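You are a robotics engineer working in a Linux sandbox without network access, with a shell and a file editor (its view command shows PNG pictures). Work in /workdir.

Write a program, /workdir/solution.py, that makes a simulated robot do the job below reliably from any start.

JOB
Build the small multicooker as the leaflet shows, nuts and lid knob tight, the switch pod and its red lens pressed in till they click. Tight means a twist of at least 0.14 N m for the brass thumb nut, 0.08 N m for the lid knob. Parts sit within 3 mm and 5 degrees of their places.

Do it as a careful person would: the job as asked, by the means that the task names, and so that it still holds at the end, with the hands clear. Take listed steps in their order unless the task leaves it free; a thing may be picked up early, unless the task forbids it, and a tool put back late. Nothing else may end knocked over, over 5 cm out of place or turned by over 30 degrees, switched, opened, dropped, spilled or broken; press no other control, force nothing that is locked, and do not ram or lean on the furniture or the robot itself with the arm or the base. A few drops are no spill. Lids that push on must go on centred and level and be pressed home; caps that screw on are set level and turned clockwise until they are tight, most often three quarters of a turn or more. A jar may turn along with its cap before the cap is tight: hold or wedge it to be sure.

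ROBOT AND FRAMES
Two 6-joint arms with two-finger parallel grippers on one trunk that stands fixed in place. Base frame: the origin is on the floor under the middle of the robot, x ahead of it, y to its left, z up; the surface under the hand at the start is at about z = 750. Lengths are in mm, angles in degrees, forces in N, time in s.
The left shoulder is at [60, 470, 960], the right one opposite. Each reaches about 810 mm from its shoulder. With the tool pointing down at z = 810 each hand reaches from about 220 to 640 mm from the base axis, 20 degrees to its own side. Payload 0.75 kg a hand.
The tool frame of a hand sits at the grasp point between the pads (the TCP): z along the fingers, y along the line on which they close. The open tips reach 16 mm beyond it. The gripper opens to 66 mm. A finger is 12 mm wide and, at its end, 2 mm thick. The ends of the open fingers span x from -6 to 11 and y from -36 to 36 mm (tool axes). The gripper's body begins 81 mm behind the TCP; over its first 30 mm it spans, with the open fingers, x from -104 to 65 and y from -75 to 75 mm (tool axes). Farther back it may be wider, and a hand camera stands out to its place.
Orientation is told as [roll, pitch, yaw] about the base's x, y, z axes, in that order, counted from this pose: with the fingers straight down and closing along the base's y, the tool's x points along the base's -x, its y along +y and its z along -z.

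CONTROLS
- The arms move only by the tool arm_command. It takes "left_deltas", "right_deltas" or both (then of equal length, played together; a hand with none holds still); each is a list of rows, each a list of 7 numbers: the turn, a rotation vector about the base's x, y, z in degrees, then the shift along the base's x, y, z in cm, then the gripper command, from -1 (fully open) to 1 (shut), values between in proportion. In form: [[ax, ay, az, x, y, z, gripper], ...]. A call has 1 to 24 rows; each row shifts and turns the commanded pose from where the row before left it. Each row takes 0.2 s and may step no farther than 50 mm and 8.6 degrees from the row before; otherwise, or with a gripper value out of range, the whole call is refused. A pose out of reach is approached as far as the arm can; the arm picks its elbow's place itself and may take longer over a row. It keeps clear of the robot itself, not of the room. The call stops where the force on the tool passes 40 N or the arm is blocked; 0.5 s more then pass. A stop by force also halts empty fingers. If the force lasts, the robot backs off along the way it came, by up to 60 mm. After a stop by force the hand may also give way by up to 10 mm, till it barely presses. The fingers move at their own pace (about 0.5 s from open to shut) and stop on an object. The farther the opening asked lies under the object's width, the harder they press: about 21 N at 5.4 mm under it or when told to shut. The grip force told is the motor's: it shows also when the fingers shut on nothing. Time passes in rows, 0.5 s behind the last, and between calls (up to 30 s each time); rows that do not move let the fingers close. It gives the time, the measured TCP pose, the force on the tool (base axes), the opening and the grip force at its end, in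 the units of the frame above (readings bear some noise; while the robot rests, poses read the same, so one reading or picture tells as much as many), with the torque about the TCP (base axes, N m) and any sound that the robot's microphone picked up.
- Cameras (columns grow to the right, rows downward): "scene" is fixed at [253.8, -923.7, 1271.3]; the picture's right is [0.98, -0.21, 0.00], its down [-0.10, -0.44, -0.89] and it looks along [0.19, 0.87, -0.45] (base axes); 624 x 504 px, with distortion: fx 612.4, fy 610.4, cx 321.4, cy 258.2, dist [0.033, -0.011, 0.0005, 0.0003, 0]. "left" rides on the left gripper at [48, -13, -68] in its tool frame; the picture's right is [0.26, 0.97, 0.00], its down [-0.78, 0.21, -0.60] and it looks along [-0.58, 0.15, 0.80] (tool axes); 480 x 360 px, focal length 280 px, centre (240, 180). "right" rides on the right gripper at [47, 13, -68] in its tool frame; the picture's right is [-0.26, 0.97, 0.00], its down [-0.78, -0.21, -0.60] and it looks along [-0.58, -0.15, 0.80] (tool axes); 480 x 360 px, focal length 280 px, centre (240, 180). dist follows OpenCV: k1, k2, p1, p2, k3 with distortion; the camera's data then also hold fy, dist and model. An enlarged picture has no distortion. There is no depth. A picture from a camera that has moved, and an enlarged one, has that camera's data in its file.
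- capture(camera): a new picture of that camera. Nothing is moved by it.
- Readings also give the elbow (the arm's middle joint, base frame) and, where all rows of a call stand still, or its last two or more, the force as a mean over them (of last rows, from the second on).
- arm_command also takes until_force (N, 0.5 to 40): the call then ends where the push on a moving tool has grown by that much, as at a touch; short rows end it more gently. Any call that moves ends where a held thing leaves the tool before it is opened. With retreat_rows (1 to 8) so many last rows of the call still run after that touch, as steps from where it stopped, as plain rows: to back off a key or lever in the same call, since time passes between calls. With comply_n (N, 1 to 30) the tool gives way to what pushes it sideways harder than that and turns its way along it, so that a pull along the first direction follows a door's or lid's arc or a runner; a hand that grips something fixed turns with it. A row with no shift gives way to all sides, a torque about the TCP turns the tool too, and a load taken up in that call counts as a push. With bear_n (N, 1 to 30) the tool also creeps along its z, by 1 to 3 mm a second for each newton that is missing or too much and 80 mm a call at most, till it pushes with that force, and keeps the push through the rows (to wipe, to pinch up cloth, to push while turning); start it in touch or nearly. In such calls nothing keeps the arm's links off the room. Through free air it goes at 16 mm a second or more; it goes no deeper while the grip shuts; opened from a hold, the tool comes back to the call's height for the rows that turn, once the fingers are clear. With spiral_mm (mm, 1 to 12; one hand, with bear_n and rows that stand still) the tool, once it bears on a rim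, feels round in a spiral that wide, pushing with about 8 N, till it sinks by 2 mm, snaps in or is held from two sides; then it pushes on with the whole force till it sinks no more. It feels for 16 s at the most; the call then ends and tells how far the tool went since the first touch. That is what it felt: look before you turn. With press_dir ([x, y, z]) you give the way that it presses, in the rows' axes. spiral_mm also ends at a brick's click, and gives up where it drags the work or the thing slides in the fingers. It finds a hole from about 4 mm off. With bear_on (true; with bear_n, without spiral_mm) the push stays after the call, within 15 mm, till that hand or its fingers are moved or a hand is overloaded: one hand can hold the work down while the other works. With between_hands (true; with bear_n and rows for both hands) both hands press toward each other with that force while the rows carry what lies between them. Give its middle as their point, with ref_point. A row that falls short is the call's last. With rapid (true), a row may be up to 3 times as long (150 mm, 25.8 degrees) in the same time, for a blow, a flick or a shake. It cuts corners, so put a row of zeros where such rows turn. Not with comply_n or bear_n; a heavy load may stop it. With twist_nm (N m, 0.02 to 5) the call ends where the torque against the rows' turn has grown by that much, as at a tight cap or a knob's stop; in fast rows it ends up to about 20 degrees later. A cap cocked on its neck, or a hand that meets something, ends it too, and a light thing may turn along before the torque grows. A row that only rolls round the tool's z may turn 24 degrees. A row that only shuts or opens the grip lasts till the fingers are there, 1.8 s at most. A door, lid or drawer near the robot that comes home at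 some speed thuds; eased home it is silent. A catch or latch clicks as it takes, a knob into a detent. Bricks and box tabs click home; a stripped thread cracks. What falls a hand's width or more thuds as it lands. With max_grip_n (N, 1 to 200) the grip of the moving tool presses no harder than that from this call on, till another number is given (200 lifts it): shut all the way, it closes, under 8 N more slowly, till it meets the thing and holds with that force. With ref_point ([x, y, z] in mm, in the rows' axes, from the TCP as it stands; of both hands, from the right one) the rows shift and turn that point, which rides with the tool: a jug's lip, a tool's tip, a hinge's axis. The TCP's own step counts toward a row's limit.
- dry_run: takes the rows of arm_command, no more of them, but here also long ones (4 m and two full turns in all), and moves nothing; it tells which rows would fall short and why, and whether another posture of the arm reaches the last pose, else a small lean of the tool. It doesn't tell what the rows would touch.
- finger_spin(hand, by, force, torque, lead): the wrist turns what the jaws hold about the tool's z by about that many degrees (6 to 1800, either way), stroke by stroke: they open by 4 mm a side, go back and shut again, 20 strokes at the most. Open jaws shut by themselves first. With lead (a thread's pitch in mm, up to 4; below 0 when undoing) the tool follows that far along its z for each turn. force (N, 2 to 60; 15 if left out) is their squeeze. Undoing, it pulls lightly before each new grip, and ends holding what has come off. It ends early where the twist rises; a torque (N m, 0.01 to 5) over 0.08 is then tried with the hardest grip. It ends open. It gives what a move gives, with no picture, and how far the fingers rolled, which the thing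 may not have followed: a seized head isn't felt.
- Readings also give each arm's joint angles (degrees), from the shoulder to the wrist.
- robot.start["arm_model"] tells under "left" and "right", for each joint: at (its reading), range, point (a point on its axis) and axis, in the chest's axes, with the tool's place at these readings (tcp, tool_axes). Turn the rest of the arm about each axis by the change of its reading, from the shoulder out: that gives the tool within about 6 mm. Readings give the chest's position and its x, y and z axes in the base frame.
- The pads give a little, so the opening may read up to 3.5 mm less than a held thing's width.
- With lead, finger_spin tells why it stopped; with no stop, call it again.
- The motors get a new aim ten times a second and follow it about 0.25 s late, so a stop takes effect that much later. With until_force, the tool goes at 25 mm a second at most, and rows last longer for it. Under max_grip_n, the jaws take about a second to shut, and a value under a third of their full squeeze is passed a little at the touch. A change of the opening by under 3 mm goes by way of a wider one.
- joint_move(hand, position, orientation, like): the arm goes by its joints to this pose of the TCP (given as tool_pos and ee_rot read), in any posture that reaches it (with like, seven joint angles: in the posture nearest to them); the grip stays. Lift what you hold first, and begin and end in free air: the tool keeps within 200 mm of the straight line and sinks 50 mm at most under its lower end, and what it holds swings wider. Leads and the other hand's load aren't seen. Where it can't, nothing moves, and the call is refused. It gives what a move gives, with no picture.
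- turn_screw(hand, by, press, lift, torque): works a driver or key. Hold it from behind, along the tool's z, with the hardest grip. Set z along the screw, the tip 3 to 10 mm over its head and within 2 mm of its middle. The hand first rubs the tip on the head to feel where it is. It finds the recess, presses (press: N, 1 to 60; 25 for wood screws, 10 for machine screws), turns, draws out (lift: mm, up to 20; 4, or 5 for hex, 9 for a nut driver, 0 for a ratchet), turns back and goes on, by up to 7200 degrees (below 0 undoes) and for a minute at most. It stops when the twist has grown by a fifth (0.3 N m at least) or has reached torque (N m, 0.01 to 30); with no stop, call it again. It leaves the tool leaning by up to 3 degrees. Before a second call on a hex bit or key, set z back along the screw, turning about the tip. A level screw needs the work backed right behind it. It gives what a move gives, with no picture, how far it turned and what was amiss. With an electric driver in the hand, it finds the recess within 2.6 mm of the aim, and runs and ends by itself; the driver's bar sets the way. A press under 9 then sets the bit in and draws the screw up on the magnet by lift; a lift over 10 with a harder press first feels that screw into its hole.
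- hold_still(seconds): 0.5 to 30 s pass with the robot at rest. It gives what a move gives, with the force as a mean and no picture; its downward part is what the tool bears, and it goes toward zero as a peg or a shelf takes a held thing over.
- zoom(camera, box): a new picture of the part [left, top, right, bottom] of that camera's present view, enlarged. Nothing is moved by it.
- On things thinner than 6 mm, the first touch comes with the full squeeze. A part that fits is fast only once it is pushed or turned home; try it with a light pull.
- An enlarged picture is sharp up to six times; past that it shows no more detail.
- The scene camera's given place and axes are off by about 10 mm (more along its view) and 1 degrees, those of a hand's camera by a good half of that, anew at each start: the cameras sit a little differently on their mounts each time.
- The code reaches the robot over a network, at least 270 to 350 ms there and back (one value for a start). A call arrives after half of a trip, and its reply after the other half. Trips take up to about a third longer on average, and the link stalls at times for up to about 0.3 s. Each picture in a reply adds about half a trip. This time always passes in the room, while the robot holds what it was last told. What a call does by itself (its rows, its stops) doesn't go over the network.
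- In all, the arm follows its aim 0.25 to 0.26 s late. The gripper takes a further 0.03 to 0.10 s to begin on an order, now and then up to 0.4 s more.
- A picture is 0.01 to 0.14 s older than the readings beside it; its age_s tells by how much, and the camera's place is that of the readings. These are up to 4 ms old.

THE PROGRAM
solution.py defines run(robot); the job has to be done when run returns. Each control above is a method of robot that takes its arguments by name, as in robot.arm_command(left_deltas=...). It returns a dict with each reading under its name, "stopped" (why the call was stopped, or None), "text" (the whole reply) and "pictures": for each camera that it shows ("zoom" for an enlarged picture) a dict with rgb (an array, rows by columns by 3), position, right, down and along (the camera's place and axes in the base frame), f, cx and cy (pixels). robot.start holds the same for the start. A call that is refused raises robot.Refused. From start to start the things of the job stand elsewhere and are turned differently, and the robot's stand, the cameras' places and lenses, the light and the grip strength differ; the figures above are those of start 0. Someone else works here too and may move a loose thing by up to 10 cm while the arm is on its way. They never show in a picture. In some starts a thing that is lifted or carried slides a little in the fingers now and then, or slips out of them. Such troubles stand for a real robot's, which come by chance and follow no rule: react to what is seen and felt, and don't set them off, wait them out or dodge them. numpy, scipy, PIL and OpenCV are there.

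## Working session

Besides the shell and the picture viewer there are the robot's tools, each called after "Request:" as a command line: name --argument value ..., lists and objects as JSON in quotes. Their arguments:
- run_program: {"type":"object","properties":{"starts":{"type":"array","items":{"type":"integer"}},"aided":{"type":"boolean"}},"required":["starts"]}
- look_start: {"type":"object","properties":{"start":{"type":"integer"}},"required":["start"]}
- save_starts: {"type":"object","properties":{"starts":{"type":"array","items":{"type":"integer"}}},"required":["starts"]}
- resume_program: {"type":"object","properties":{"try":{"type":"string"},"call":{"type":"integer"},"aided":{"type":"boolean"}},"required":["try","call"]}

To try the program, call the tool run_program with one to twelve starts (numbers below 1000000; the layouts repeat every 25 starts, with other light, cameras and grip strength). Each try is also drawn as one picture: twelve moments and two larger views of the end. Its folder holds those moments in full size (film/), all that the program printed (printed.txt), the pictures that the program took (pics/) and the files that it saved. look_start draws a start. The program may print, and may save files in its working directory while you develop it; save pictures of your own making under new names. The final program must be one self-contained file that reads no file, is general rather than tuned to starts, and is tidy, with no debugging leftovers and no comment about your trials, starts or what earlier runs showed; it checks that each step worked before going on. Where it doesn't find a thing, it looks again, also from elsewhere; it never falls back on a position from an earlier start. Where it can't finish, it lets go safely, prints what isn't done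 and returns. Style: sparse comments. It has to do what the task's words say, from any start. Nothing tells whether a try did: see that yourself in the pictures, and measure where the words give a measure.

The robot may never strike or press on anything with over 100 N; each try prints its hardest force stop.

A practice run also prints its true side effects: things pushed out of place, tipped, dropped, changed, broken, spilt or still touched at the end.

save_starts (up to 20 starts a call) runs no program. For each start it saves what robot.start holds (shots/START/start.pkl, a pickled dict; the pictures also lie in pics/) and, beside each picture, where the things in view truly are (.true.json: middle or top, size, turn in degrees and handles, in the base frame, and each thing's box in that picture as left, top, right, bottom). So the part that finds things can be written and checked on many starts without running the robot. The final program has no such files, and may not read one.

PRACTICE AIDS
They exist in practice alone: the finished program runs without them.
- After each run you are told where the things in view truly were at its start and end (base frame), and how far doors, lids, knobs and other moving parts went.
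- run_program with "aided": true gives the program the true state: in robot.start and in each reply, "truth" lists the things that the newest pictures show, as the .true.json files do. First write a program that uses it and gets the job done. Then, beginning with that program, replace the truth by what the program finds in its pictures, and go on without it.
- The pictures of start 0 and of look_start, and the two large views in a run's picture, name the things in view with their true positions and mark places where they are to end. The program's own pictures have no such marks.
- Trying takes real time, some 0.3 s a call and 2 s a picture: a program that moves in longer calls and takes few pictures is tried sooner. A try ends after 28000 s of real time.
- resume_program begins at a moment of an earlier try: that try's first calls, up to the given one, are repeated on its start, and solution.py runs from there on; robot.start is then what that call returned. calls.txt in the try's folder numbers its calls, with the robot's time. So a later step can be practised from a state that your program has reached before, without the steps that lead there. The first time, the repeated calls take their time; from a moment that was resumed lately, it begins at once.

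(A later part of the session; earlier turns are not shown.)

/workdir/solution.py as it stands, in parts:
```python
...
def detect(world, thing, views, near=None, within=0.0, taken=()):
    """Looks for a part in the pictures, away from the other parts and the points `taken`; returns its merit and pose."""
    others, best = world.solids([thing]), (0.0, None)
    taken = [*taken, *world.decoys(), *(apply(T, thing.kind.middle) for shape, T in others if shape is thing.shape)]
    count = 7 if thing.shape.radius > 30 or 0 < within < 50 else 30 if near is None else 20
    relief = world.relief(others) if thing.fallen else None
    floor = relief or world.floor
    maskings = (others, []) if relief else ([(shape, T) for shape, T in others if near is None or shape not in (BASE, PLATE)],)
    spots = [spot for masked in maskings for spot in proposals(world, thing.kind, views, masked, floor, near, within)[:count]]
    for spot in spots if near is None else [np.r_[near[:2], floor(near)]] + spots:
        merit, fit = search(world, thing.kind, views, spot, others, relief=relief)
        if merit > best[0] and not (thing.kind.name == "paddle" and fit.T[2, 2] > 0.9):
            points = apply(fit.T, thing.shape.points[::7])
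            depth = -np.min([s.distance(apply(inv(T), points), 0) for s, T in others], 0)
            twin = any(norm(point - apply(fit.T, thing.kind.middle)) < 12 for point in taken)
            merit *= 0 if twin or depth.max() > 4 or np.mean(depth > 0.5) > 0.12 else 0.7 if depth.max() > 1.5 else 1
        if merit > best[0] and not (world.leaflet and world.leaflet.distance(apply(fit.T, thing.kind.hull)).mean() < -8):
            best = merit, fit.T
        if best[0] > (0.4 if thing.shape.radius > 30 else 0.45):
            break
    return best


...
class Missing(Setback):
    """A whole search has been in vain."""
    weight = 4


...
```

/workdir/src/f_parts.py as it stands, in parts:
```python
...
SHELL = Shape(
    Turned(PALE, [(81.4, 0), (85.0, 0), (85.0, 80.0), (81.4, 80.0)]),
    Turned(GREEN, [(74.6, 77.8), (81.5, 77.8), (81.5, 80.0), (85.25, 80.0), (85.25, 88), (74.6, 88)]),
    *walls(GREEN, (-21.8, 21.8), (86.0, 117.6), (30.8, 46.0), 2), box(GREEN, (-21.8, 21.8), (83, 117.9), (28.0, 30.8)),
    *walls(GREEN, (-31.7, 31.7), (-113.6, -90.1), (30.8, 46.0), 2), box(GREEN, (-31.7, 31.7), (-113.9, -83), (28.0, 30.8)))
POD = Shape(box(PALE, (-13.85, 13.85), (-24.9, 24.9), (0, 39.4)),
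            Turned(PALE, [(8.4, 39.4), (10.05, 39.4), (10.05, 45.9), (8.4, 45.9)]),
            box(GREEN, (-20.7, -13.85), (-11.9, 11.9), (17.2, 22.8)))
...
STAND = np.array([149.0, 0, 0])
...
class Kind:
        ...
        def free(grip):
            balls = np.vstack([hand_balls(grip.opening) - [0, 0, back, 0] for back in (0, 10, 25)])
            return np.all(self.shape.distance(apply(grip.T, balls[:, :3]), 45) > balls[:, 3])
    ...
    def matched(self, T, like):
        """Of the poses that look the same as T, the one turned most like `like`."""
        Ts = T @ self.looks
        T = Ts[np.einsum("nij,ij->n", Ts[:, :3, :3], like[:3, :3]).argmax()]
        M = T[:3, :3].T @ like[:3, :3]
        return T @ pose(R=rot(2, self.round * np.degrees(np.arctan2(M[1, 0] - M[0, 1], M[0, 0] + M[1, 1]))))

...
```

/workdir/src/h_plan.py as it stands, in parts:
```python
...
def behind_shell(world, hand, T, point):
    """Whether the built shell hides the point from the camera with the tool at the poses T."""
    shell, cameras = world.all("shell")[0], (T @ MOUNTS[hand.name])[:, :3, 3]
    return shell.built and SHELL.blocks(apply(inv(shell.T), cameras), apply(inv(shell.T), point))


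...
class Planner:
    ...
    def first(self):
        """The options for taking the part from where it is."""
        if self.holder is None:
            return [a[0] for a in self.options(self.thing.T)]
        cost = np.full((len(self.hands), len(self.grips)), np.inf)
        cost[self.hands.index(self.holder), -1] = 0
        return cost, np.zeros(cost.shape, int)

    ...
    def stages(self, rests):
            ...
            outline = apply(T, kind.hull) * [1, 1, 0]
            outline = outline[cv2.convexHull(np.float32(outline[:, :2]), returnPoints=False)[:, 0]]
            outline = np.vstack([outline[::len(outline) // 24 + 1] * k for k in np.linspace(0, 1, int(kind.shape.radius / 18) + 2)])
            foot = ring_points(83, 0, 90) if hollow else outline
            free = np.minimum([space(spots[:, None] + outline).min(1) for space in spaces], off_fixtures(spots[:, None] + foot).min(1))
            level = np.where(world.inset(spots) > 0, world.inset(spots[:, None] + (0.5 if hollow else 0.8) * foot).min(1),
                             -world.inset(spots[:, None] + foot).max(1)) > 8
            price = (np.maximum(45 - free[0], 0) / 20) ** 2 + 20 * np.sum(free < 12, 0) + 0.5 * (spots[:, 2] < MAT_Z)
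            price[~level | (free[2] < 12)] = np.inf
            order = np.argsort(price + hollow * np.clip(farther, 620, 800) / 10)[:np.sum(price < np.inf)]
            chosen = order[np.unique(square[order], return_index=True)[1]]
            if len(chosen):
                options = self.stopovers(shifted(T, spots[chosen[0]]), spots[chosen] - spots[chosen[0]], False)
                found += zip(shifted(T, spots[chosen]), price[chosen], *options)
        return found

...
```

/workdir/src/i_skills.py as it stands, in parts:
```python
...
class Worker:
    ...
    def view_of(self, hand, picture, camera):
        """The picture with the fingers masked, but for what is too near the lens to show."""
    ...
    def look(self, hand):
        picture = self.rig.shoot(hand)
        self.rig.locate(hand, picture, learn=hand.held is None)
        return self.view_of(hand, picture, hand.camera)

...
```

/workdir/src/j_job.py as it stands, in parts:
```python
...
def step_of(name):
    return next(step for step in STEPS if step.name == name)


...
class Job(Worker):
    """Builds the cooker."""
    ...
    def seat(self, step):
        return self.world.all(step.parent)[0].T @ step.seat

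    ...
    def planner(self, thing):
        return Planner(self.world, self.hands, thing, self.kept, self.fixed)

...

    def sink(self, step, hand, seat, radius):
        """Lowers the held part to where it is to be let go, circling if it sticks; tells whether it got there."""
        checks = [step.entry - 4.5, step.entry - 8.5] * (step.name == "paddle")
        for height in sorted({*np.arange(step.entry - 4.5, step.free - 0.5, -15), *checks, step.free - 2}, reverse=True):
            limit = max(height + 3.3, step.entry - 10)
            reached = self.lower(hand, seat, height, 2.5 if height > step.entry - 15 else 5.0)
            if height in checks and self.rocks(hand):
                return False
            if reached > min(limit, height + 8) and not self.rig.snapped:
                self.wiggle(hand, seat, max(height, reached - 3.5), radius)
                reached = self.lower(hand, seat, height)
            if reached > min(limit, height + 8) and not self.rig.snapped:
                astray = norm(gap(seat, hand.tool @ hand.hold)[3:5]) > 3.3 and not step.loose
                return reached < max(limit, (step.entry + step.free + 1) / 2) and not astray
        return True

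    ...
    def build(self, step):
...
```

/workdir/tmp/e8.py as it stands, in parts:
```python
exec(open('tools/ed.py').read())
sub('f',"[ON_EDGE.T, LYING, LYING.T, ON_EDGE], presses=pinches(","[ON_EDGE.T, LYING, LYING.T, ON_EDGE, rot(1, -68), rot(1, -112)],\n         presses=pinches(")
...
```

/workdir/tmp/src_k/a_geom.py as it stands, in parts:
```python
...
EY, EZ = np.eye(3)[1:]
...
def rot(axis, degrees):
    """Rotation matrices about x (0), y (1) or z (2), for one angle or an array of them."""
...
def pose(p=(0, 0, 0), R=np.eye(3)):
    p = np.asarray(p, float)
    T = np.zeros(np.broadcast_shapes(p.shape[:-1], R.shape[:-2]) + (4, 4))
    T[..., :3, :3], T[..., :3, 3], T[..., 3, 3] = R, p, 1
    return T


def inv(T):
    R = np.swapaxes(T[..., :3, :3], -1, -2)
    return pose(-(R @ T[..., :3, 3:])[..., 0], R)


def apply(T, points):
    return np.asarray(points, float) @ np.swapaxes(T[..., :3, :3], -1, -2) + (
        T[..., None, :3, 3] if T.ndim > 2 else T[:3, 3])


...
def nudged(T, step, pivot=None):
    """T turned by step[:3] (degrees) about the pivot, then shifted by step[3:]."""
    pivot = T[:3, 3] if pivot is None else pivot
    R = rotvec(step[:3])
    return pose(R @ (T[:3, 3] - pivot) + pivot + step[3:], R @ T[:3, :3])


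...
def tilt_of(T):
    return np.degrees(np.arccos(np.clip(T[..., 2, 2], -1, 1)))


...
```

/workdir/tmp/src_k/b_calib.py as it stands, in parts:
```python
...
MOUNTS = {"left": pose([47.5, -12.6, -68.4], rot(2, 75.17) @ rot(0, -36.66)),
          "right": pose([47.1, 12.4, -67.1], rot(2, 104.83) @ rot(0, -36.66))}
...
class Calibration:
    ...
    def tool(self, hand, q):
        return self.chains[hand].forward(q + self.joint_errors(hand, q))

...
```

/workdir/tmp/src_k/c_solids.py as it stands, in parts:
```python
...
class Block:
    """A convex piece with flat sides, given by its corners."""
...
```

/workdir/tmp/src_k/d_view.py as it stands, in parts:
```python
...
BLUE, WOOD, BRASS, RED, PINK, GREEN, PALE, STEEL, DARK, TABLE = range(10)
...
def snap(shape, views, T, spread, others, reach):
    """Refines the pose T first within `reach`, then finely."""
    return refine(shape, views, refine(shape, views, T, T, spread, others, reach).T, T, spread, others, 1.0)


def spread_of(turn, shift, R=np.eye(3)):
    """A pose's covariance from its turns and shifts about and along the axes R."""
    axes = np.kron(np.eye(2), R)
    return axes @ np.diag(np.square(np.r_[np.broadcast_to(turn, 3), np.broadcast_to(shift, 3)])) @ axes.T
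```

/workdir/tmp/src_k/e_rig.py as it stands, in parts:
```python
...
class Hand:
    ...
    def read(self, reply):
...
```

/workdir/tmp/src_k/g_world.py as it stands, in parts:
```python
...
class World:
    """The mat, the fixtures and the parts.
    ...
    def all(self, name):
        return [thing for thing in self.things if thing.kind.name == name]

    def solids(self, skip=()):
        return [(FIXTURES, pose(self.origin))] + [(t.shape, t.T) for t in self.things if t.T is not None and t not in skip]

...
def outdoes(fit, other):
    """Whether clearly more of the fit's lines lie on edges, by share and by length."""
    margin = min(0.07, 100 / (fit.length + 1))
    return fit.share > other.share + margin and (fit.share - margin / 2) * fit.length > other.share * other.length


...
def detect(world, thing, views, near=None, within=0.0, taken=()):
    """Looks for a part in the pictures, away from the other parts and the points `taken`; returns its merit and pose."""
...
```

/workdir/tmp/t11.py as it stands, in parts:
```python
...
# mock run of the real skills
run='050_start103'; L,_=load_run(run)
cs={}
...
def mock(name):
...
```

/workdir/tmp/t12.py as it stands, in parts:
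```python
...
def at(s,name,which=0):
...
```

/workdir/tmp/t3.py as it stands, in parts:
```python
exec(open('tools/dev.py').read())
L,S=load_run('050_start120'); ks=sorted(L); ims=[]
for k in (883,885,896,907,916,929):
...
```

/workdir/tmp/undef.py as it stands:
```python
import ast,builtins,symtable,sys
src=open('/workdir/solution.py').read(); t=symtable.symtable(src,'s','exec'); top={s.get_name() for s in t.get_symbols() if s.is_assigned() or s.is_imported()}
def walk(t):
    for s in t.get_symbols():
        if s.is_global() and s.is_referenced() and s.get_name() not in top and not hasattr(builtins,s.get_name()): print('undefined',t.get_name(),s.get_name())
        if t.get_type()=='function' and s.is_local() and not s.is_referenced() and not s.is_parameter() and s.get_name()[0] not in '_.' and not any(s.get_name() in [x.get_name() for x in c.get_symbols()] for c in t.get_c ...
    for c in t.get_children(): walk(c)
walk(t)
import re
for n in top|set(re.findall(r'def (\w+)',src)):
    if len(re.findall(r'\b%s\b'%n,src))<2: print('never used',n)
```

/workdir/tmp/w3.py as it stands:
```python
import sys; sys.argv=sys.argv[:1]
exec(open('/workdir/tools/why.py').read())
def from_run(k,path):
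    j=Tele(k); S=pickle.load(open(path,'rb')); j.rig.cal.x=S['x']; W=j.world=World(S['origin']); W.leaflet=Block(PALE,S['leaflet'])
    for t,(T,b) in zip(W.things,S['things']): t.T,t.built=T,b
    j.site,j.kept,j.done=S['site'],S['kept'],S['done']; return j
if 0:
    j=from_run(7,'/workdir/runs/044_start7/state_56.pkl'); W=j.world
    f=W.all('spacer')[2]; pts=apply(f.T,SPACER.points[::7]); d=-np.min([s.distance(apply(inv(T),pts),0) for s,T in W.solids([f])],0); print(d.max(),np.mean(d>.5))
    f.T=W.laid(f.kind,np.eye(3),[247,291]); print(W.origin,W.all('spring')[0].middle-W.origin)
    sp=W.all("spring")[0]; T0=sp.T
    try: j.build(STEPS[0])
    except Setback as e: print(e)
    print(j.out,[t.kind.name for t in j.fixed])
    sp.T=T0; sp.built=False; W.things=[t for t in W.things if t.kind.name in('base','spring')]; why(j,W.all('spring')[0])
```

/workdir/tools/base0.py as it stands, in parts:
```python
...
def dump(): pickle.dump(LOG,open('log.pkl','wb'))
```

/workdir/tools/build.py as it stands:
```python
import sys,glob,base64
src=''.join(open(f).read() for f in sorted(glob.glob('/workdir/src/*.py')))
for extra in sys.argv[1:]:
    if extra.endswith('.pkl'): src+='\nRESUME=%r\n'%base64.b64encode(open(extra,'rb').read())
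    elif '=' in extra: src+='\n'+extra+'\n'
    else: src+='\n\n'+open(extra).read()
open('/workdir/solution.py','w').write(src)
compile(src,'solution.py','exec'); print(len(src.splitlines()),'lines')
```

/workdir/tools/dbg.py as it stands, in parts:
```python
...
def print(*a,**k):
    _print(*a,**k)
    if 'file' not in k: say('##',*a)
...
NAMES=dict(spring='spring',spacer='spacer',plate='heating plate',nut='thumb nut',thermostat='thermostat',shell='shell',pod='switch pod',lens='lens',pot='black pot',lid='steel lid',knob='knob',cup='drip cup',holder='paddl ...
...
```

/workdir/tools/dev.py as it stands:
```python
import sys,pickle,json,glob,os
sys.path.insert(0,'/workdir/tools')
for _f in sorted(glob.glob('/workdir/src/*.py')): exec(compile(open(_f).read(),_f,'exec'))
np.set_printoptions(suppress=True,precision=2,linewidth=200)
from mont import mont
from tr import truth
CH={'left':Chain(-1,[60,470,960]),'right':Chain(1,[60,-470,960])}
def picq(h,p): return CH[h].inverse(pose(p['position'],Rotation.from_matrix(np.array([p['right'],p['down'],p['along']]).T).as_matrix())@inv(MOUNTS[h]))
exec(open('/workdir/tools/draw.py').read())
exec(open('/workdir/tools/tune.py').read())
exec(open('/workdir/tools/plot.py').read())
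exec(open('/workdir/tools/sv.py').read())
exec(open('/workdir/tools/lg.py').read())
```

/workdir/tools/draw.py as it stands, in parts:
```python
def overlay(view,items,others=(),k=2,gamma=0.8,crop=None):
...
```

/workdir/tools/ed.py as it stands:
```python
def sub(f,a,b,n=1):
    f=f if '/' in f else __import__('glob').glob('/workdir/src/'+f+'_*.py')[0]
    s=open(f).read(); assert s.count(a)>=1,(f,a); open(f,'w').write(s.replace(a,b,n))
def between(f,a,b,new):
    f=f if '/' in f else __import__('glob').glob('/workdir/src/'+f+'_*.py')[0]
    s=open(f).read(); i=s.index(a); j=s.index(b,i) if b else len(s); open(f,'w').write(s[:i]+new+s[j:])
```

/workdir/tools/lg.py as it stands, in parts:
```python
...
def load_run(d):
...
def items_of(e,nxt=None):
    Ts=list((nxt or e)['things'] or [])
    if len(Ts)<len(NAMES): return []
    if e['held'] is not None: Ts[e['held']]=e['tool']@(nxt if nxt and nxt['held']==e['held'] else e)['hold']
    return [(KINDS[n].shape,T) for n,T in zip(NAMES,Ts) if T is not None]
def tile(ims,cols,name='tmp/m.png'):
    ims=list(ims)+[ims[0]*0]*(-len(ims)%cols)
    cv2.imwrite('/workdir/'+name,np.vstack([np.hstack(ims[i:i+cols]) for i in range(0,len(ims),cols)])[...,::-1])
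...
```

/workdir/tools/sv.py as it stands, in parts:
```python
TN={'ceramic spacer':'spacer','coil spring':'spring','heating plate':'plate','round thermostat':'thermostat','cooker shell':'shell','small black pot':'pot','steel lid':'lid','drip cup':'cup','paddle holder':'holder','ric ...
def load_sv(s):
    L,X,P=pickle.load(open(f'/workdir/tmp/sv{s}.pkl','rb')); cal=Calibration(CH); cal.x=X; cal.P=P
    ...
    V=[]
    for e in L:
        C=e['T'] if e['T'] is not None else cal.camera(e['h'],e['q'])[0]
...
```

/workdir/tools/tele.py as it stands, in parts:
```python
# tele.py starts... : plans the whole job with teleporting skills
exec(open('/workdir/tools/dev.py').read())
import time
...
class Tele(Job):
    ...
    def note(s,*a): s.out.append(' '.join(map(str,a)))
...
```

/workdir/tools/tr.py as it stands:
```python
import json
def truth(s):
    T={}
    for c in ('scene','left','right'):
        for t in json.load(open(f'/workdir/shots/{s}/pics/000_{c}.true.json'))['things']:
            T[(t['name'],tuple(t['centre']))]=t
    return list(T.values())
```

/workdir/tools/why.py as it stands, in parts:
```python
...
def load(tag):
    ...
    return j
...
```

```bash
cd /workdir && cat tools/lg.py; cat > tmp/t15.py <<'E'
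import sys,time; B=sys.argv[1:]
exec(open('tmp/w3.py').read())
name=B[0]
for d in sorted(glob.glob('runs/05[01]_start*')):
    cs=[int(l.split()[0]) for l in open(d+'/trace.txt',errors='ignore') if '===== '+name in l]
    if not cs or not os.path.exists(d+'/state_%d.pkl'%cs[0]): continue
    for mode in B[1:]:
        j=from_run(0,d+'/state_%d.pkl'%cs[0]); t0=time.time(); p=j.world.all(name)[0]
        j.world.things=[t for t in j.world.things if t.T is not None]
        if mode=='n' and p.T[2,2]>.9: p.T=pose(j.world.origin+STAND,rot(2,90))
        ins=j.insert
        def insert(st,h):
            _,dn,ah=apply(inv(MOUNTS[h.name]),h.hold[:3,3]); j.note('top %.2f w%d'%(-dn/ah,h.grip.width),'hid',behind_shell(j.world,h,h.tool[None],j.seat(st)[:3,3]+(st.entry+4)*EZ)); ins(st,h)
        j.insert=insert; m=p.middle; tl=tilt_of(p.T)
        try: j.build(step_of(name)); r='OK'
        except Setback as e: r='FAIL %s'%e
        print(d[-3:],mode,m,round(tl),r,' '.join(j.out),round(time.time()-t0),flush=True)
E
(python tmp/t15.py pod b > tmp/o15b.txt 2>&1 &); python tmp/t15.py paddle b n; cat tmp/o15b.txt
```

```text
NAMES=[k.name for k in KINDS.values() for _ in range(COUNTS[k.name])]
def load_run(d):
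    d=glob.glob('/workdir/runs/'+d)[0]; L=pickle.load(open(d+'/log.pkl','rb')); out={}
    st=sorted(glob.glob(d+'/state_*.pkl'),key=lambda f:int(f.split('_')[-1][:-4])); S=pickle.load(open(st[-1],'rb')) if st else None
    fs=[f for f in sorted(glob.glob(d+'/pics/*.png'),key=lambda f:int(os.path.basename(f).split('_')[0])) if not os.path.basename(f).startswith('000')]
    cs=[int(l.split()[0]) for l in open(d+'/calls.txt') if l.split()[-1] in ('capture','zoom')]
    m=dict(zip(cs[::-1],fs[::-1]))
    for e in L:
        if e['call'] in m: e['file']=m[e['call']]; e['dir']=d; out[e['call']]=e
    return out,S
def pic_of(e): return dict(rgb=np.ascontiguousarray(cv2.imread(e['file'])[...,::-1]),f=e['f'],cx=e['middle'][0],cy=e['middle'][1])
def view_of(e):
    v=View(pic_of(e),e['camera'],e['white']); lim=(round((inv(e['tool'])@e['camera'])[0,3])-12,99,99)
    if e['held'] is not None: v.hiders=[(finger(lim),e['tool']@np.diag([1,s,1,1])@pose(EY*(e['opening']+1)/2)) for s in (1,-1)]
    else:
        for c in finger_corners(e['opening'],2.): v.cover(apply(e['tool'],np.minimum(c,lim)))
    return v
def items_of(e,nxt=None):
    Ts=list((nxt or e)['things'] or [])
    if len(Ts)<len(NAMES): return []
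    if e['held'] is not None: Ts[e['held']]=e['tool']@(nxt if nxt and nxt['held']==e['held'] else e)['hold']
    return [(KINDS[n].shape,T) for n,T in zip(NAMES,Ts) if T is not None]
def tile(ims,cols,name='tmp/m.png'):
    ims=list(ims)+[ims[0]*0]*(-len(ims)%cols)
    cv2.imwrite('/workdir/'+name,np.vstack([np.hstack(ims[i:i+cols]) for i in range(0,len(ims),cols)])[...,::-1])
def label(im,t): cv2.putText(im,str(t),(5,20),0,.6,(255,255,0),2); return im
103 b [591.9  28.8 828.6] 2 OK paddle:l(t59>60 e40>84) top -0.13 w8 hid [False] 1
103 n [596.7  29.3 829.2] 0 OK paddle:l(t38>38 e37>74) top 0.05 w19 hid [False] 1
104 b [ 504.4 -539.   766.3] 90 OK paddle:r(t52>38 e75>97) top 0.07 w18 hid [False] 1
104 n [ 504.4 -539.   766.3] 90 OK paddle:r(t52>38 e75>97) top 0.07 w18 hid [False] 1
106 b [546. -71. 830.] 2 OK paddle:r(t23>22 e45>92) top 0.18 w8 hid [False] 1
106 n [546.8 -70.4 829.2] 0 OK paddle:r(t22>22 e40>92) top 0.18 w8 hid [False] 1
110 b [643.4  78.8 827.9] 3 OK paddle:l(t59>60 e35>68) top -0.13 w8 hid [False] 1
110 n [646.6  78.7 829.2] 0 OK paddle:l(t38>38 e36>75) top 0.06 w18 hid [False] 3
120 b [ 593.9 -116.5  831.4] 2 OK paddle:r(t31>30 e40>84) top 0.12 w8 hid [False] 1
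120 n [ 595.2 -115.8  829.2] 0 OK paddle:r(t38>38 e43>79) top 0.05 w8 hid [False] 1
130 b [642.4  76.6 826. ] 1 OK paddle:l(t36>38 e37>70) top 0.05 w19 hid [False] 1
130 n [642.4  76.4 829.2] 0 OK paddle:l(t37>38 e36>70) top 0.05 w19 hid [False] 1
132 b [487.5  78.4 766.9] 89 OK paddle:l(t6>8 e50>97)>[330. 236.] paddle:r(t45>45 e63>127) top 0.01 w18 hid [False] 7
132 n [487.5  78.4 766.9] 89 OK paddle:l(t6>8 e50>97)>[330. 236.] paddle:r(t45>45 e63>127) top 0.01 w18 hid [False] 7
133 b [ 649.5 -110.7  828.9] 1 OK paddle:r(t37>38 e40>122) top 0.04 w19 hid [False] 1
133 n [ 651.8 -110.7  829.2] 0 OK paddle:r(t37>38 e38>126) top 0.06 w18 hid [False] 1
134 b [692.4  28.1 827.3] 10 FAIL no hand can take the paddle to its place  0
134 n [695.4  31.6 829.2] 0 OK paddle:l(t75>19 e38>46)>[503. 105.] paddle:r(t45>45 e73>132) top 0.01 w18 hid [False] 5
136 b [ 542.4 -121.   830.9] 2 OK paddle:r(t8>8 e43>115) top 0.45 w8 hid [False] 1
136 n [ 543.2 -120.1  829.2] 0 OK paddle:r(t15>15 e49>102) top 0.24 w8 hid [False] 1
141 b [652.  -20.6 827.4] 2 OK paddle:r(t67>22 e41>71)>[ 648. -448.] paddle:r(t45>45 e72>125) top 0.01 w18 hid [False] 10
141 n [655.2 -20.1 829.2] 0 OK paddle:r(t56>36 e36>57)>[ 648. -448.] paddle:r(t45>45 e72>125) top 0.01 w18 hid [False] 7
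143 b [ 589.7 -122.1  830.2] 2 OK paddle:r(t23>22 e39>101) top 0.18 w8 hid [False] 1
143 n [ 591.  -121.7  829.2] 0 OK paddle:r(t30>30 e40>99) top 0.12 w8 hid [False] 1
103 b [ 608.3 -425.9  781.4] 22 OK pod:r(t15>8 e62>84)>[306. -51.] pod:l(t7>8 e54>104) top 0.27 w50 hid [False] press:l(t8>0 e102>99) 2
104 b [ 628.4 -542.7  773. ] 1 OK pod:r(t8>8 e49>124) top 0.27 w50 hid [False] press:r(t7>0 e122>99) 0
106 b [ 608.6 -307.4  778.4] 14 OK pod:r(t16>30 e72>90)>[ 546. -200.] pod:r(t7>8 e62>102) top 0.27 w50 hid [False] press:r(t8>0 e100>99) 2
110 b [ 543.5 -324.3  784.4] 1 OK pod:r(t1>0 e77>75)>[356. -51.] pod:l(t8>8 e45>95) top 0.27 w50 hid [False] press:l(t8>0 e93>99) 1
120 b [ 612.  -585.1  772.7] 1 OK pod:r(t7>7 e37>107) top 0.21 w50 hid [False] press:r(t7>0 e105>99) 0
t24 b [ 691.  -370.4  772.1] 1 OK pod:r(t16>15 e38>61)>[ 551. -481.] pod:r(t8>8 e90>104) top 0.27 w50 hid [False] press:r(t7>0 e102>99) 1
126 b [ 697.6 -121.7  771.7] 0 OK pot:r(t31>31 e95>35 sk7)>[566.  59.] pod:r(t45>45 e43>63)>[ 636. -331.] pod:r(t7>8 e47>91) top 0.27 w50 hid [False] press:r(t8>0 e89>99) 3
130 b [ 615.9 -417.1  774. ] 0 OK pod:r(t30>30 e77>40) top 0.36 w50 hid [False] press:l(t8>0 e95>99) 1
132 b [ 615.1 -415.   784.7] 2 OK pod:r(t9>8 e70>100) top 0.27 w50 hid [False] press:r(t8>0 e98>99) 0
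133 b [ 730.6 -183.7  772.7] 1 OK knob:r(t0>0 e126>122)>[ 351. -291.] pot:r(t8>8 e66>110 sk8)>[ 441. -351.] pod:r(t46>45 e44>57)>[ 601. -481.] pod:r(t8>8 e74>88) top 0.27 w50 hid [False] press:r(t7>0 e86>99) 4
Traceback (most recent call last):
  File "/workdir/tmp/t15.py", line 14, in <module>
    j.insert=insert; m=p.middle; tl=tilt_of(p.T)
                       ^^^^^^^^
  File "/workdir/src/g_world.py", line 15, in middle
    return apply(self.T, self.kind.middle)
  File "/workdir/src/a_geom.py", line 56, in apply
    return np.asarray(points, float) @ np.swapaxes(T[..., :3, :3], -1, -2) + (
                                                   ~^^^^^^^^^^^^^
TypeError: 'NoneType' object is not subscriptable
```

```bash
cd /workdir; cat > tmp/t16.py <<'E'
import sys,time; sys.argv=sys.argv[:1]+['x']
exec(open('tmp/t12.py').read())
rng=np.random.default_rng(0)
for k in range(8):
    j,c=at(134,'paddle'); p=j.world.all('paddle')[0]
    d=rng.normal(0,1,6)*[2,2,3,4,4,1]+[0,0,0,k*2-4,0,0]; p.T=nudged(pose(j.world.origin+STAND,rot(2,90)),d); m=p.middle
    f=j.planner(p).first[0].min(1)
    try: j.build(step_of('paddle')); r='OK'
    except Setback as e: r='FAIL'
    print(d,m,f,r,j.out,flush=True)
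E
(python tmp/t16.py > tmp/o16.txt 2>&1 &); cat > tmp/t17.py <<'E'
exec(open('/workdir/tools/dev.py').read())
import time
def rocks(e):
    Ts=list(e['things']); i=NAMES.index('shell'); T0=Ts[i]
    others=[(s,T) for s,T in items_of(e) if s is not SHELL]; views=[view_of(e)]
    Us=[nudged(T0,np.r_[t*T0[:3,0],0,0,0],apply(T0,-85*EY)) for t in (0,3,5,7,9,11,13)]
    a,*b=(snap(SHELL,views,T,spread_of(.4,.7),others,1.5) for T in Us)
    return any(outdoes(f,a) for f in b),np.array([f.share for f in [a]+b]),round(a.length)
for run,cs in (('051_start133',(1093,1103)),('050_start103',(963,)),('050_start104',(771,796)),('050_start106',(839,)),('050_start120',(885,896,907)),('051_start130',(1255,)),('051_start132',(1088,)),('051_start136',(912,)),('051_start143',(1187,))):
    L,S=load_run(run)
    for c in cs:
        t0=time.time()
        try: print(run,c,*rocks(L[max(k for k in L if k<=c)]),round(time.time()-t0,1),flush=True)
        except Exception as x: print(run,c,x)
L,S=load_run('051_start139'); W=World(S['origin']); W.leaflet=Block(PALE,S['leaflet'])
for t,T in zip(W.things,L[659]['things']): t.T=T
pod=W.all('pod')[0]; pod.fallen=True
for vs,near,w in (((656,),(600,-580,762),220),((656,658,659),(623,-654,771),25)):
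    t0=time.time(); m,T=detect(W,pod,[view_of(L[c]) for c in vs],np.array(near,float),w); print(m,apply(T,pod.kind.middle),tilt_of(T),time.time()-t0)
pickle.dump(T,open('tmp/pod139.pkl','wb'))
tile([overlay(view_of(L[c]),[(POD,T)],k=1) for c in (656,658,659)],3)
E
python tmp/t17.py; cat tmp/o16.txt
```

```text
051_start133 1093 False [0.78 0.25 0.18 0.2  0.15 0.15 0.18] 695 0.2
051_start133 1103 False [0.2  0.16 0.2  0.2  0.25 0.18 0.16] 1112 0.3
050_start103 963 False [0. 0. 0. 0. 0. 0. 0.] 0 0.1
050_start104 771 False [0.58 0.4  0.26 0.28 0.29 0.34 0.33] 346 0.2
050_start104 796 False [0.74 0.27 0.31 0.34 0.16 0.29 0.28] 638 0.2
050_start106 839 False [0.79 0.34 0.14 0.23 0.24 0.24 0.23] 293 0.2
050_start120 885 False [0.83 0.39 0.23 0.25 0.18 0.17 0.19] 952 0.3
050_start120 896 False [0.85 0.79 0.25 0.17 0.19 0.19 0.17] 932 0.3
050_start120 907 False [0.89 0.79 0.15 0.16 0.15 0.18 0.19] 901 0.2
051_start130 1255 False [0. 0. 0. 0. 0. 0. 0.] 0 0.0
051_start132 1088 False [0.7  0.44 0.49 0.18 0.19 0.18 0.16] 908 0.2
051_start136 912 False [0.71 0.47 0.16 0.28 0.27 0.19 0.22] 548 0.2
051_start143 1187 False [0.72 0.49 0.4  0.31 0.34 0.31 0.22] 440 0.2
0.5926561984546574 [ 637.33 -674.88  768.08] 112.03720346826722 0.6142256259918213
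0.5728383078586665 [ 637.27 -675.19  767.11] 111.60748286788896 0.5916430950164795
```

View /workdir/tmp/m.png

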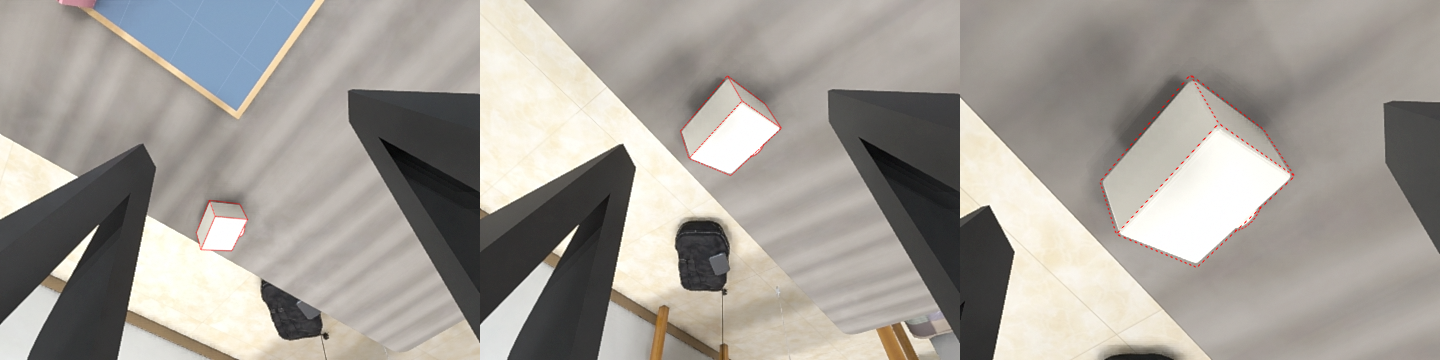

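```bash
cd /workdir && python - <<'E'
exec(open('tools/ed.py').read())
between('j','    def rocks(','    def sink(','''    def shell_share(self, hand):
        """How much of the shell's outline is seen in its place."""
        shell = self.world.all("shell")[0]
        others = self.world.solids([shell, hand.held]) + [(hand.held.shape, hand.tool @ hand.hold)]
        return snap(SHELL, [self.look(hand)], shell.T, spread_of(0.4, 0.9), others, 1.8).share

''')
sub('j','''        """Lowers the held part to where it is to be let go, circling if it sticks; tells whether it got there."""
        checks = [step.entry - 4.5, step.entry - 8.5] * (step.name == "paddle")
''','''        """Lowers the held part to where it is to be let go, circling if it sticks; tells whether it got there.

        A paddle that meets the holder's rim levers the shell off its seat, so the shell is watched at first.
        """
        checks = [step.entry - 4.5, step.entry - 8.5] * (step.name == "paddle")
        calm = checks and self.shell_share(hand)
''')
sub('j',"if height in checks and self.rocks(hand):","if height in checks and calm > 0.45 and self.shell_share(hand) < 0.58 * calm:")
E
cat tmp/o16.txt; cat > tmp/t18.py <<'E'
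import sys,time
exec(open('tmp/w3.py').read())
j=from_run(0,'runs/051_start139/state_635.pkl'); j.world.all('pod')[0].T=pickle.load(open('tmp/pod139.pkl','rb')); t0=time.time()
try: j.build(step_of('pod')); r='OK'
except Setback as e: r='FAIL %s'%e
print(r,j.out,time.time()-t0)
E
python tmp/t18.py; cat tools/tt.sh; cat tmp/t11.py | head -60
```

```text
[ 0.3 -0.3  1.9 -3.6 -2.1  0.4] [691.5  29.2 829.6] [18.8  inf] OK ['paddle:l(t75>19 e37>46)>[503. 105.]', 'paddle:r(t45>45 e73>132)']
[ 2.6  1.9 -2.1 -7.1 -2.5  0. ] [690.5  26.  829.1] [18.5  inf] OK ['paddle:l(t73>19 e38>45)>[503. 105.]', 'paddle:r(t45>45 e73>132)']
[-4.7 -0.4 -3.7 -2.9 -2.2 -0.3] [692.1  34.9 828.7] [15.4  inf] OK ['paddle:l(t62>32 e38>49)>[503. 105.]', 'paddle:r(t45>45 e73>132)']
[ 0.8  2.1 -0.4  7.5 -2.7  0.4] [705.3  28.  829.5] [24.8  inf] OK ['paddle:l(t73>26 e41>41)>[542.  52.]', 'paddle:r(t45>45 e46>132)']
[ 1.8  0.2 -2.2  0.3 -1.8  0.2] [695.9  27.7 829.4] [19.6  inf] OK ['paddle:l(t74>19 e38>45)>[503. 105.]', 'paddle:r(t45>45 e73>132)']
[-2.  -0.4 -0.5  8.2  0.9  0.4] [703.   34.9 829.5] [20.6  inf] OK ['paddle:l(t68>25 e34>47)>[503. 105.]', 'paddle:r(t45>45 e73>132)']
[-1.3 -0.3  2.4 14.  -5.   1.5] [709.   28.1 830.7] [26.1  inf] OK ['paddle:l(t76>26 e41>41)>[542.  52.]', 'paddle:r(t45>45 e46>132)']
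[2.7 1.6 0.8 8.7 5.8 2. ] [706.   34.3 831.1] [23.7  inf] OK ['paddle:l(t73>26 e42>41)>[542.  52.]', 'paddle:r(t45>45 e46>132)']
OK ['pod:r(t8>30 e45>84)>[ 544. -500.]', 'pod:r(t45>45 e70>71)>[ 394. -633.]', 'pod:r(t7>8 e121>111)', 'press:r(t7>0 e109>99)'] 9.118938207626343
#!/bin/bash
# tt.sh starts... : tele on two CPUs
cd /workdir; rm -f tmp/fail*; A=(); B=(); i=0
for k in "$@"; do if ((i++%2)); then B+=($k); else A+=($k); fi; done
OMP_NUM_THREADS=1 python tools/tele.py "${A[@]}" > tmp/t1.txt 2>&1 & OMP_NUM_THREADS=1 python tools/tele.py "${B[@]}" > tmp/t2.txt 2>&1; wait; cat tmp/t1.txt tmp/t2.txt
exec(open('tmp/w3.py').read())
import re
for s in (120,103,104,106,110):
    run='050_start%d'%s; L,S=load_run(run); ks=sorted(L); W=World(S['origin'])
    for l in open('runs/%s/trace.txt'%run,errors='ignore'):
        m=re.match(r' *(\d+) confirm (cup|holder)',l)
        if not m: continue
        name=m[2]; k=int(m[1]); kind=KINDS[name]
        if k not in L or k-1 not in L: continue
        e=L[k]; T=e['things'][NAMES.index(name)]
        if T is None: continue
        views=[view_of(L[k-1]),view_of(L[k])]
        others=[(KINDS[n].shape,U) for n,U in zip(NAMES,e['things']) if U is not None and n!=name]
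        c=apply(T,kind.middle); mer,f=search(W,kind,views,np.r_[c[:2],W.floor(c)],others,T)
        print(s,k,name,'tilt %.0f -> %.0f merit %.2f'%(tilt_of(T),tilt_of(f.T),mer))
# mock run of the real skills
run='050_start103'; L,_=load_run(run)
cs={}
for l in open('runs/%s/trace.txt'%run,errors='ignore'):
    if '=====' in l: cs.setdefault(l.split()[2],int(l.split()[0]))
def mock(name):
    j=from_run(0,'runs/%s/state_%d.pkl'%(run,cs[name])); e=L[min(k for k in L if k>cs[name])]
    j.white={h:e['white'] for h in j.hands}; j.rig.shoot=lambda h,box=None:pic_of(e); j.rig.locate=lambda *a,**k:0
    def fingers(h,w,slack=False): h.width=w; h.opening=max(w,h.grip.width)
    n=[0]
    def roll(h,to,pace,**k):
        h.q=np.r_[h.q[:5],h.chain.side*to]; h.spin=to; n[0]+=1; h.twist=.3 if n[0]>14 else .05; return 'tw' if n[0]>14 and k else None
    j.rig.set_fingers=fingers; j.rig.roll=roll; j.rig.bear_down=lambda *a:None; j.trusted=True; j.shows=lambda f:False
    return j
j=mock('nut'); j.screw=lambda w:Job.screw(j,w); ln=j.line
j.line=lambda h,G,*a,**k:(print('%.1f'%(apply(G,TIP)[2]-801),end=' '),ln(h,G,*a,**k))
j.build(j.steps[0]); print(j.out)
w=None
j=mock('nut'); j.screw=lambda w:(setattr(w.hand,'held',None),Job.screw(j,w)); j.build(j.steps[0]); print(j.out)
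j=mock('pod'); j.press=lambda t:Job.press(j,t); j.build(j.steps[0]); print(j.out)
j=mock('holder'); j.inspect=lambda *a:Job.inspect(j,*a)
try: j.build(j.steps[0])
except Setback as e: print(e)
for name in ('lid','cup','paddle','spacer'):
    j=mock(name); t=j.world.all(name)[0]; t.lose(j.seat(j.steps[0])[:3,3]+30*EZ); t0=time.time(); n=[0]; la=j.look_at
    def look_at(p,*a):
        n[0]+=1; print(p,end=' ')
        if n[0]>4: raise KeyError
        return la(p,*a)
    j.look_at=look_at
    try: j.find_again()
    except KeyError: print(name,t.fallen,time.time()-t0)
j=mock('lid'); j.adrift=True; j.find=lambda ts,v,n:setattr(ts[0],'T',shifted(ts[0].T,[10,0,0])); a=j.base.T[:3,3]; j.find_again(); print(j.base.T[:3,3]-a,j.adrift,len(j.world.things),len(j.world.obstacles))
j=mock('cup'); j.pick=lambda t,m:Job.pick(j,t,m); la=j.look_at; n=[0]; j.look_at=look_at
try: j.build(j.steps[0])
except KeyError: print('ok')
```

```bash
cd /workdir && python - <<'E'
exec(open('tools/ed.py').read())
sub('h','''            price[~level | (free[2] < 12)] = np.inf
''','''            price += (np.maximum(np.abs(spots - world.origin)[:, 1] - 460, 0) / 30) ** 2
            price[~level | (free[2] < 12)] = np.inf
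''')
E
cat > tmp/t19.py <<'E'
src=open('tmp/t11.py').read()
exec(open('tmp/w3.py').read()); exec(src[src.index('# mock run'):src.index("j=mock('nut')")])
for name in ('paddle','nut','pod','lens','pot'):
    j=mock(name); j.insert=lambda st,h:Job.insert(j,st,h); j.line_up=lambda st,h,d:h.held.kind.matched(j.seat(st),h.tool@h.hold); lo=j.lower
    j.lower=lambda h,s,height,*a:(print('%.1f'%height,end=' '),lo(h,s,height,*a))[1]
    if name=='nut': j.gauge=lambda *a,g=iter([[2.3,.8,8.2],[0,0,6.]]):np.array(next(g))
    if name=='lens': j.press=lambda t:False; j.inspect=lambda *a:True
    try: j.build(j.steps[0]); print(name,'ok')
    except Setback as e: print(name,e)
E
python tmp/t19.py; python tmp/undef.py | head; timeout 280 tools/tt.sh 0 1 2 3 4 5 6 7 8 9 10 11
```

```text
38.2 34.2 23.2 8.2 -2.0 paddle ok
4.3 -3.0 4.3 -3.0 nut ok
5.0 2.0 pod ok
3.0 The lens is on its seat, but was not heard to click.
lens ok
55.5 40.5 25.5 10.5 -2.0 pot ok
unused fit_grid phase
unused begin cost
unused likeness r
unused likeness g
unused likeness b
unused field strength
unused support angle
unused track marks
unused __init__ model
unused __init__ chest
== start 0 ok origin [445.  29.] site [405.  89.] 12 missing [] 17s
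   pot:r(t8>8 e83>51 sk8) paddle:l(t60>60 e35>59) 27
== start 2 ok origin [395.  79.] site [345.  79.] 0 missing [] 19s
   nut:l(t45>45 e132>63)>[543. 169.] nut:r(t48>52 e119>82)>[ 423. -161.] pot:r(t8>8 e76>67 sk8) 26
== start 4 ok origin [ 395. -171.] site [ 345. -171.] 0 missing [] 18s
   pot:r(t8>8 e67>70 sk8) 24
== start 6 ok origin [395. -71.] site [345. -71.] 0 missing [] 16s
   pot:r(t8>8 e70>105 sk8) 25
== start 8 ok origin [ 495. -121.] site [ 455. -136.] -12 missing [] 26s
   spring:r(t49>49 e42>64)>[ 603. -521.] spacer:r(t45>45 e88>61)>[ 633. -451.] pot:r(t9>8 e56>116 sk9)>[ 393. -351.] pot:r(t8>8 e93>99 sk8) 32
== start 10 ok origin [495.  79.] site [425. 109.] 24 missing [] 22s
   knob:l(t23>22 e34>88)>[613. 429.] pot:r(t8>8 e38>109 sk8)>[ 393. -111.] pot:l(t8>8 e48>100 sk8) 29
== start 1 ok origin [495. -21.] site [ 425. -111.] -24 missing [] 31s
   spring:l(t47>45 e79>62 sk15) shell:r(t8>8 e34>94) pot:r(t8>8 e82>95 sk8)>[ 583. -321.] pod:r(t45>45 e45>65)>[ 543. -441.] pot:r(t8>8 e95>100 sk8) cup:l(t45>45 e64>41) paddle:r(t56>36 e43>73)>[ 613. -284.] paddle:r(t45>45 e58>132) 30
== start 3 ok origin [445.  29.] site [385.  89.] 0 missing [] 19s
   nut:l(t45>45 e65>106)>[303. 369.] pot:r(t9>8 e81>56 sk9) 28
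== start 5 ok origin [495.  79.] site [435. 109.] 24 missing [] 22s
   thermostat:l(t49>49 e42>66)>[343. -51.] pot:r(t9>8 e63>105 sk9)>[ 403. -101.] pot:l(t8>8 e49>97 sk8) holder:r(t45>45 e129>36) 32
== start 7 ok origin [445. -71.] site [ 395. -101.] 0 missing [] 48s
   paddle:r(t52>38 e65>51)>[551. 113.] spacer:l(t49>49 e42>62)>[593. 239.] nut:r(t45>45 e111>69)>[ 583. -541.] nut:r(t8>7 e34>106)>[ 413. -331.] pot:r(t9>8 e97>104 sk9) paddle:r(t45>45 e63>63) 32
== start 9 ok origin [545.  29.] site [ 485. -166.] -24 missing [] 29s
   thermostat:r(t49>49 e38>68)>[393. -11.] pot:r(t9>8 e38>66 sk9)>[ 663. -291.] pot:r(t9>8 e67>98 sk9) knob:r(t45>45 e44>64)>[392.  93.] knob:l(t45>45 e55>68)>[393.  -1.] cup:r(t8>8 e129>32) paddle:l(t75>19 e39>49)>[530.  29.] paddle:r(t45>45 e59>123) 34
== start 11 ok origin [ 395. -121.] site [ 355. -151.] 0 missing [] 21s
   thermostat:r(t52>52 e63>70)>[ 553. -481.] pot:r(t9>8 e59>61 sk9) 26
```

```bash
cd /workdir && python - <<'E'
exec(open('tools/ed.py').read())
sub('g','''        if merit > best[0] and not (world.leaflet''','''            ahead, aside, _ = apply(fit.T, thing.kind.middle) - world.origin
            merit *= 0.6 if ahead > 250 and abs(aside) < 280 else 1
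        if merit > best[0] and not (world.leaflet''')
sub('h',"    weight = 4","    weight = 5")
E
python tmp/t17.py | tail -2; python tools/build.py && python -c "
import importlib.util as u; s=u.spec_from_file_location('s','solution.py'); m=u.module_from_spec(s); s.loader.exec_module(m); print('ok')"; grep -n "open(\|pickle\|trace\|dbg\|import " solution.py; wc -l solution.py; rm -rf tmp/src_l; cp -r src tmp/src_l; cp solution.py tmp/solution_052.py
```

```text
0.5926561984546574 [ 637.33 -674.88  768.08] 112.03720346826722 0.5983161926269531
0.5728383078586665 [ 637.27 -675.19  767.11] 111.60748286788896 0.6088459491729736
2880 lines
ok
2:import contextlib
3:import functools
4:import itertools
5:import re
7:import cv2
8:import numpy as np
9:from scipy.spatial import ConvexHull
10:from scipy.spatial.transform import Rotation
315:        for hand, q, measured, noise in sorted(seen, key=lambda s: np.trace(s[3])):
2880 solution.py
```

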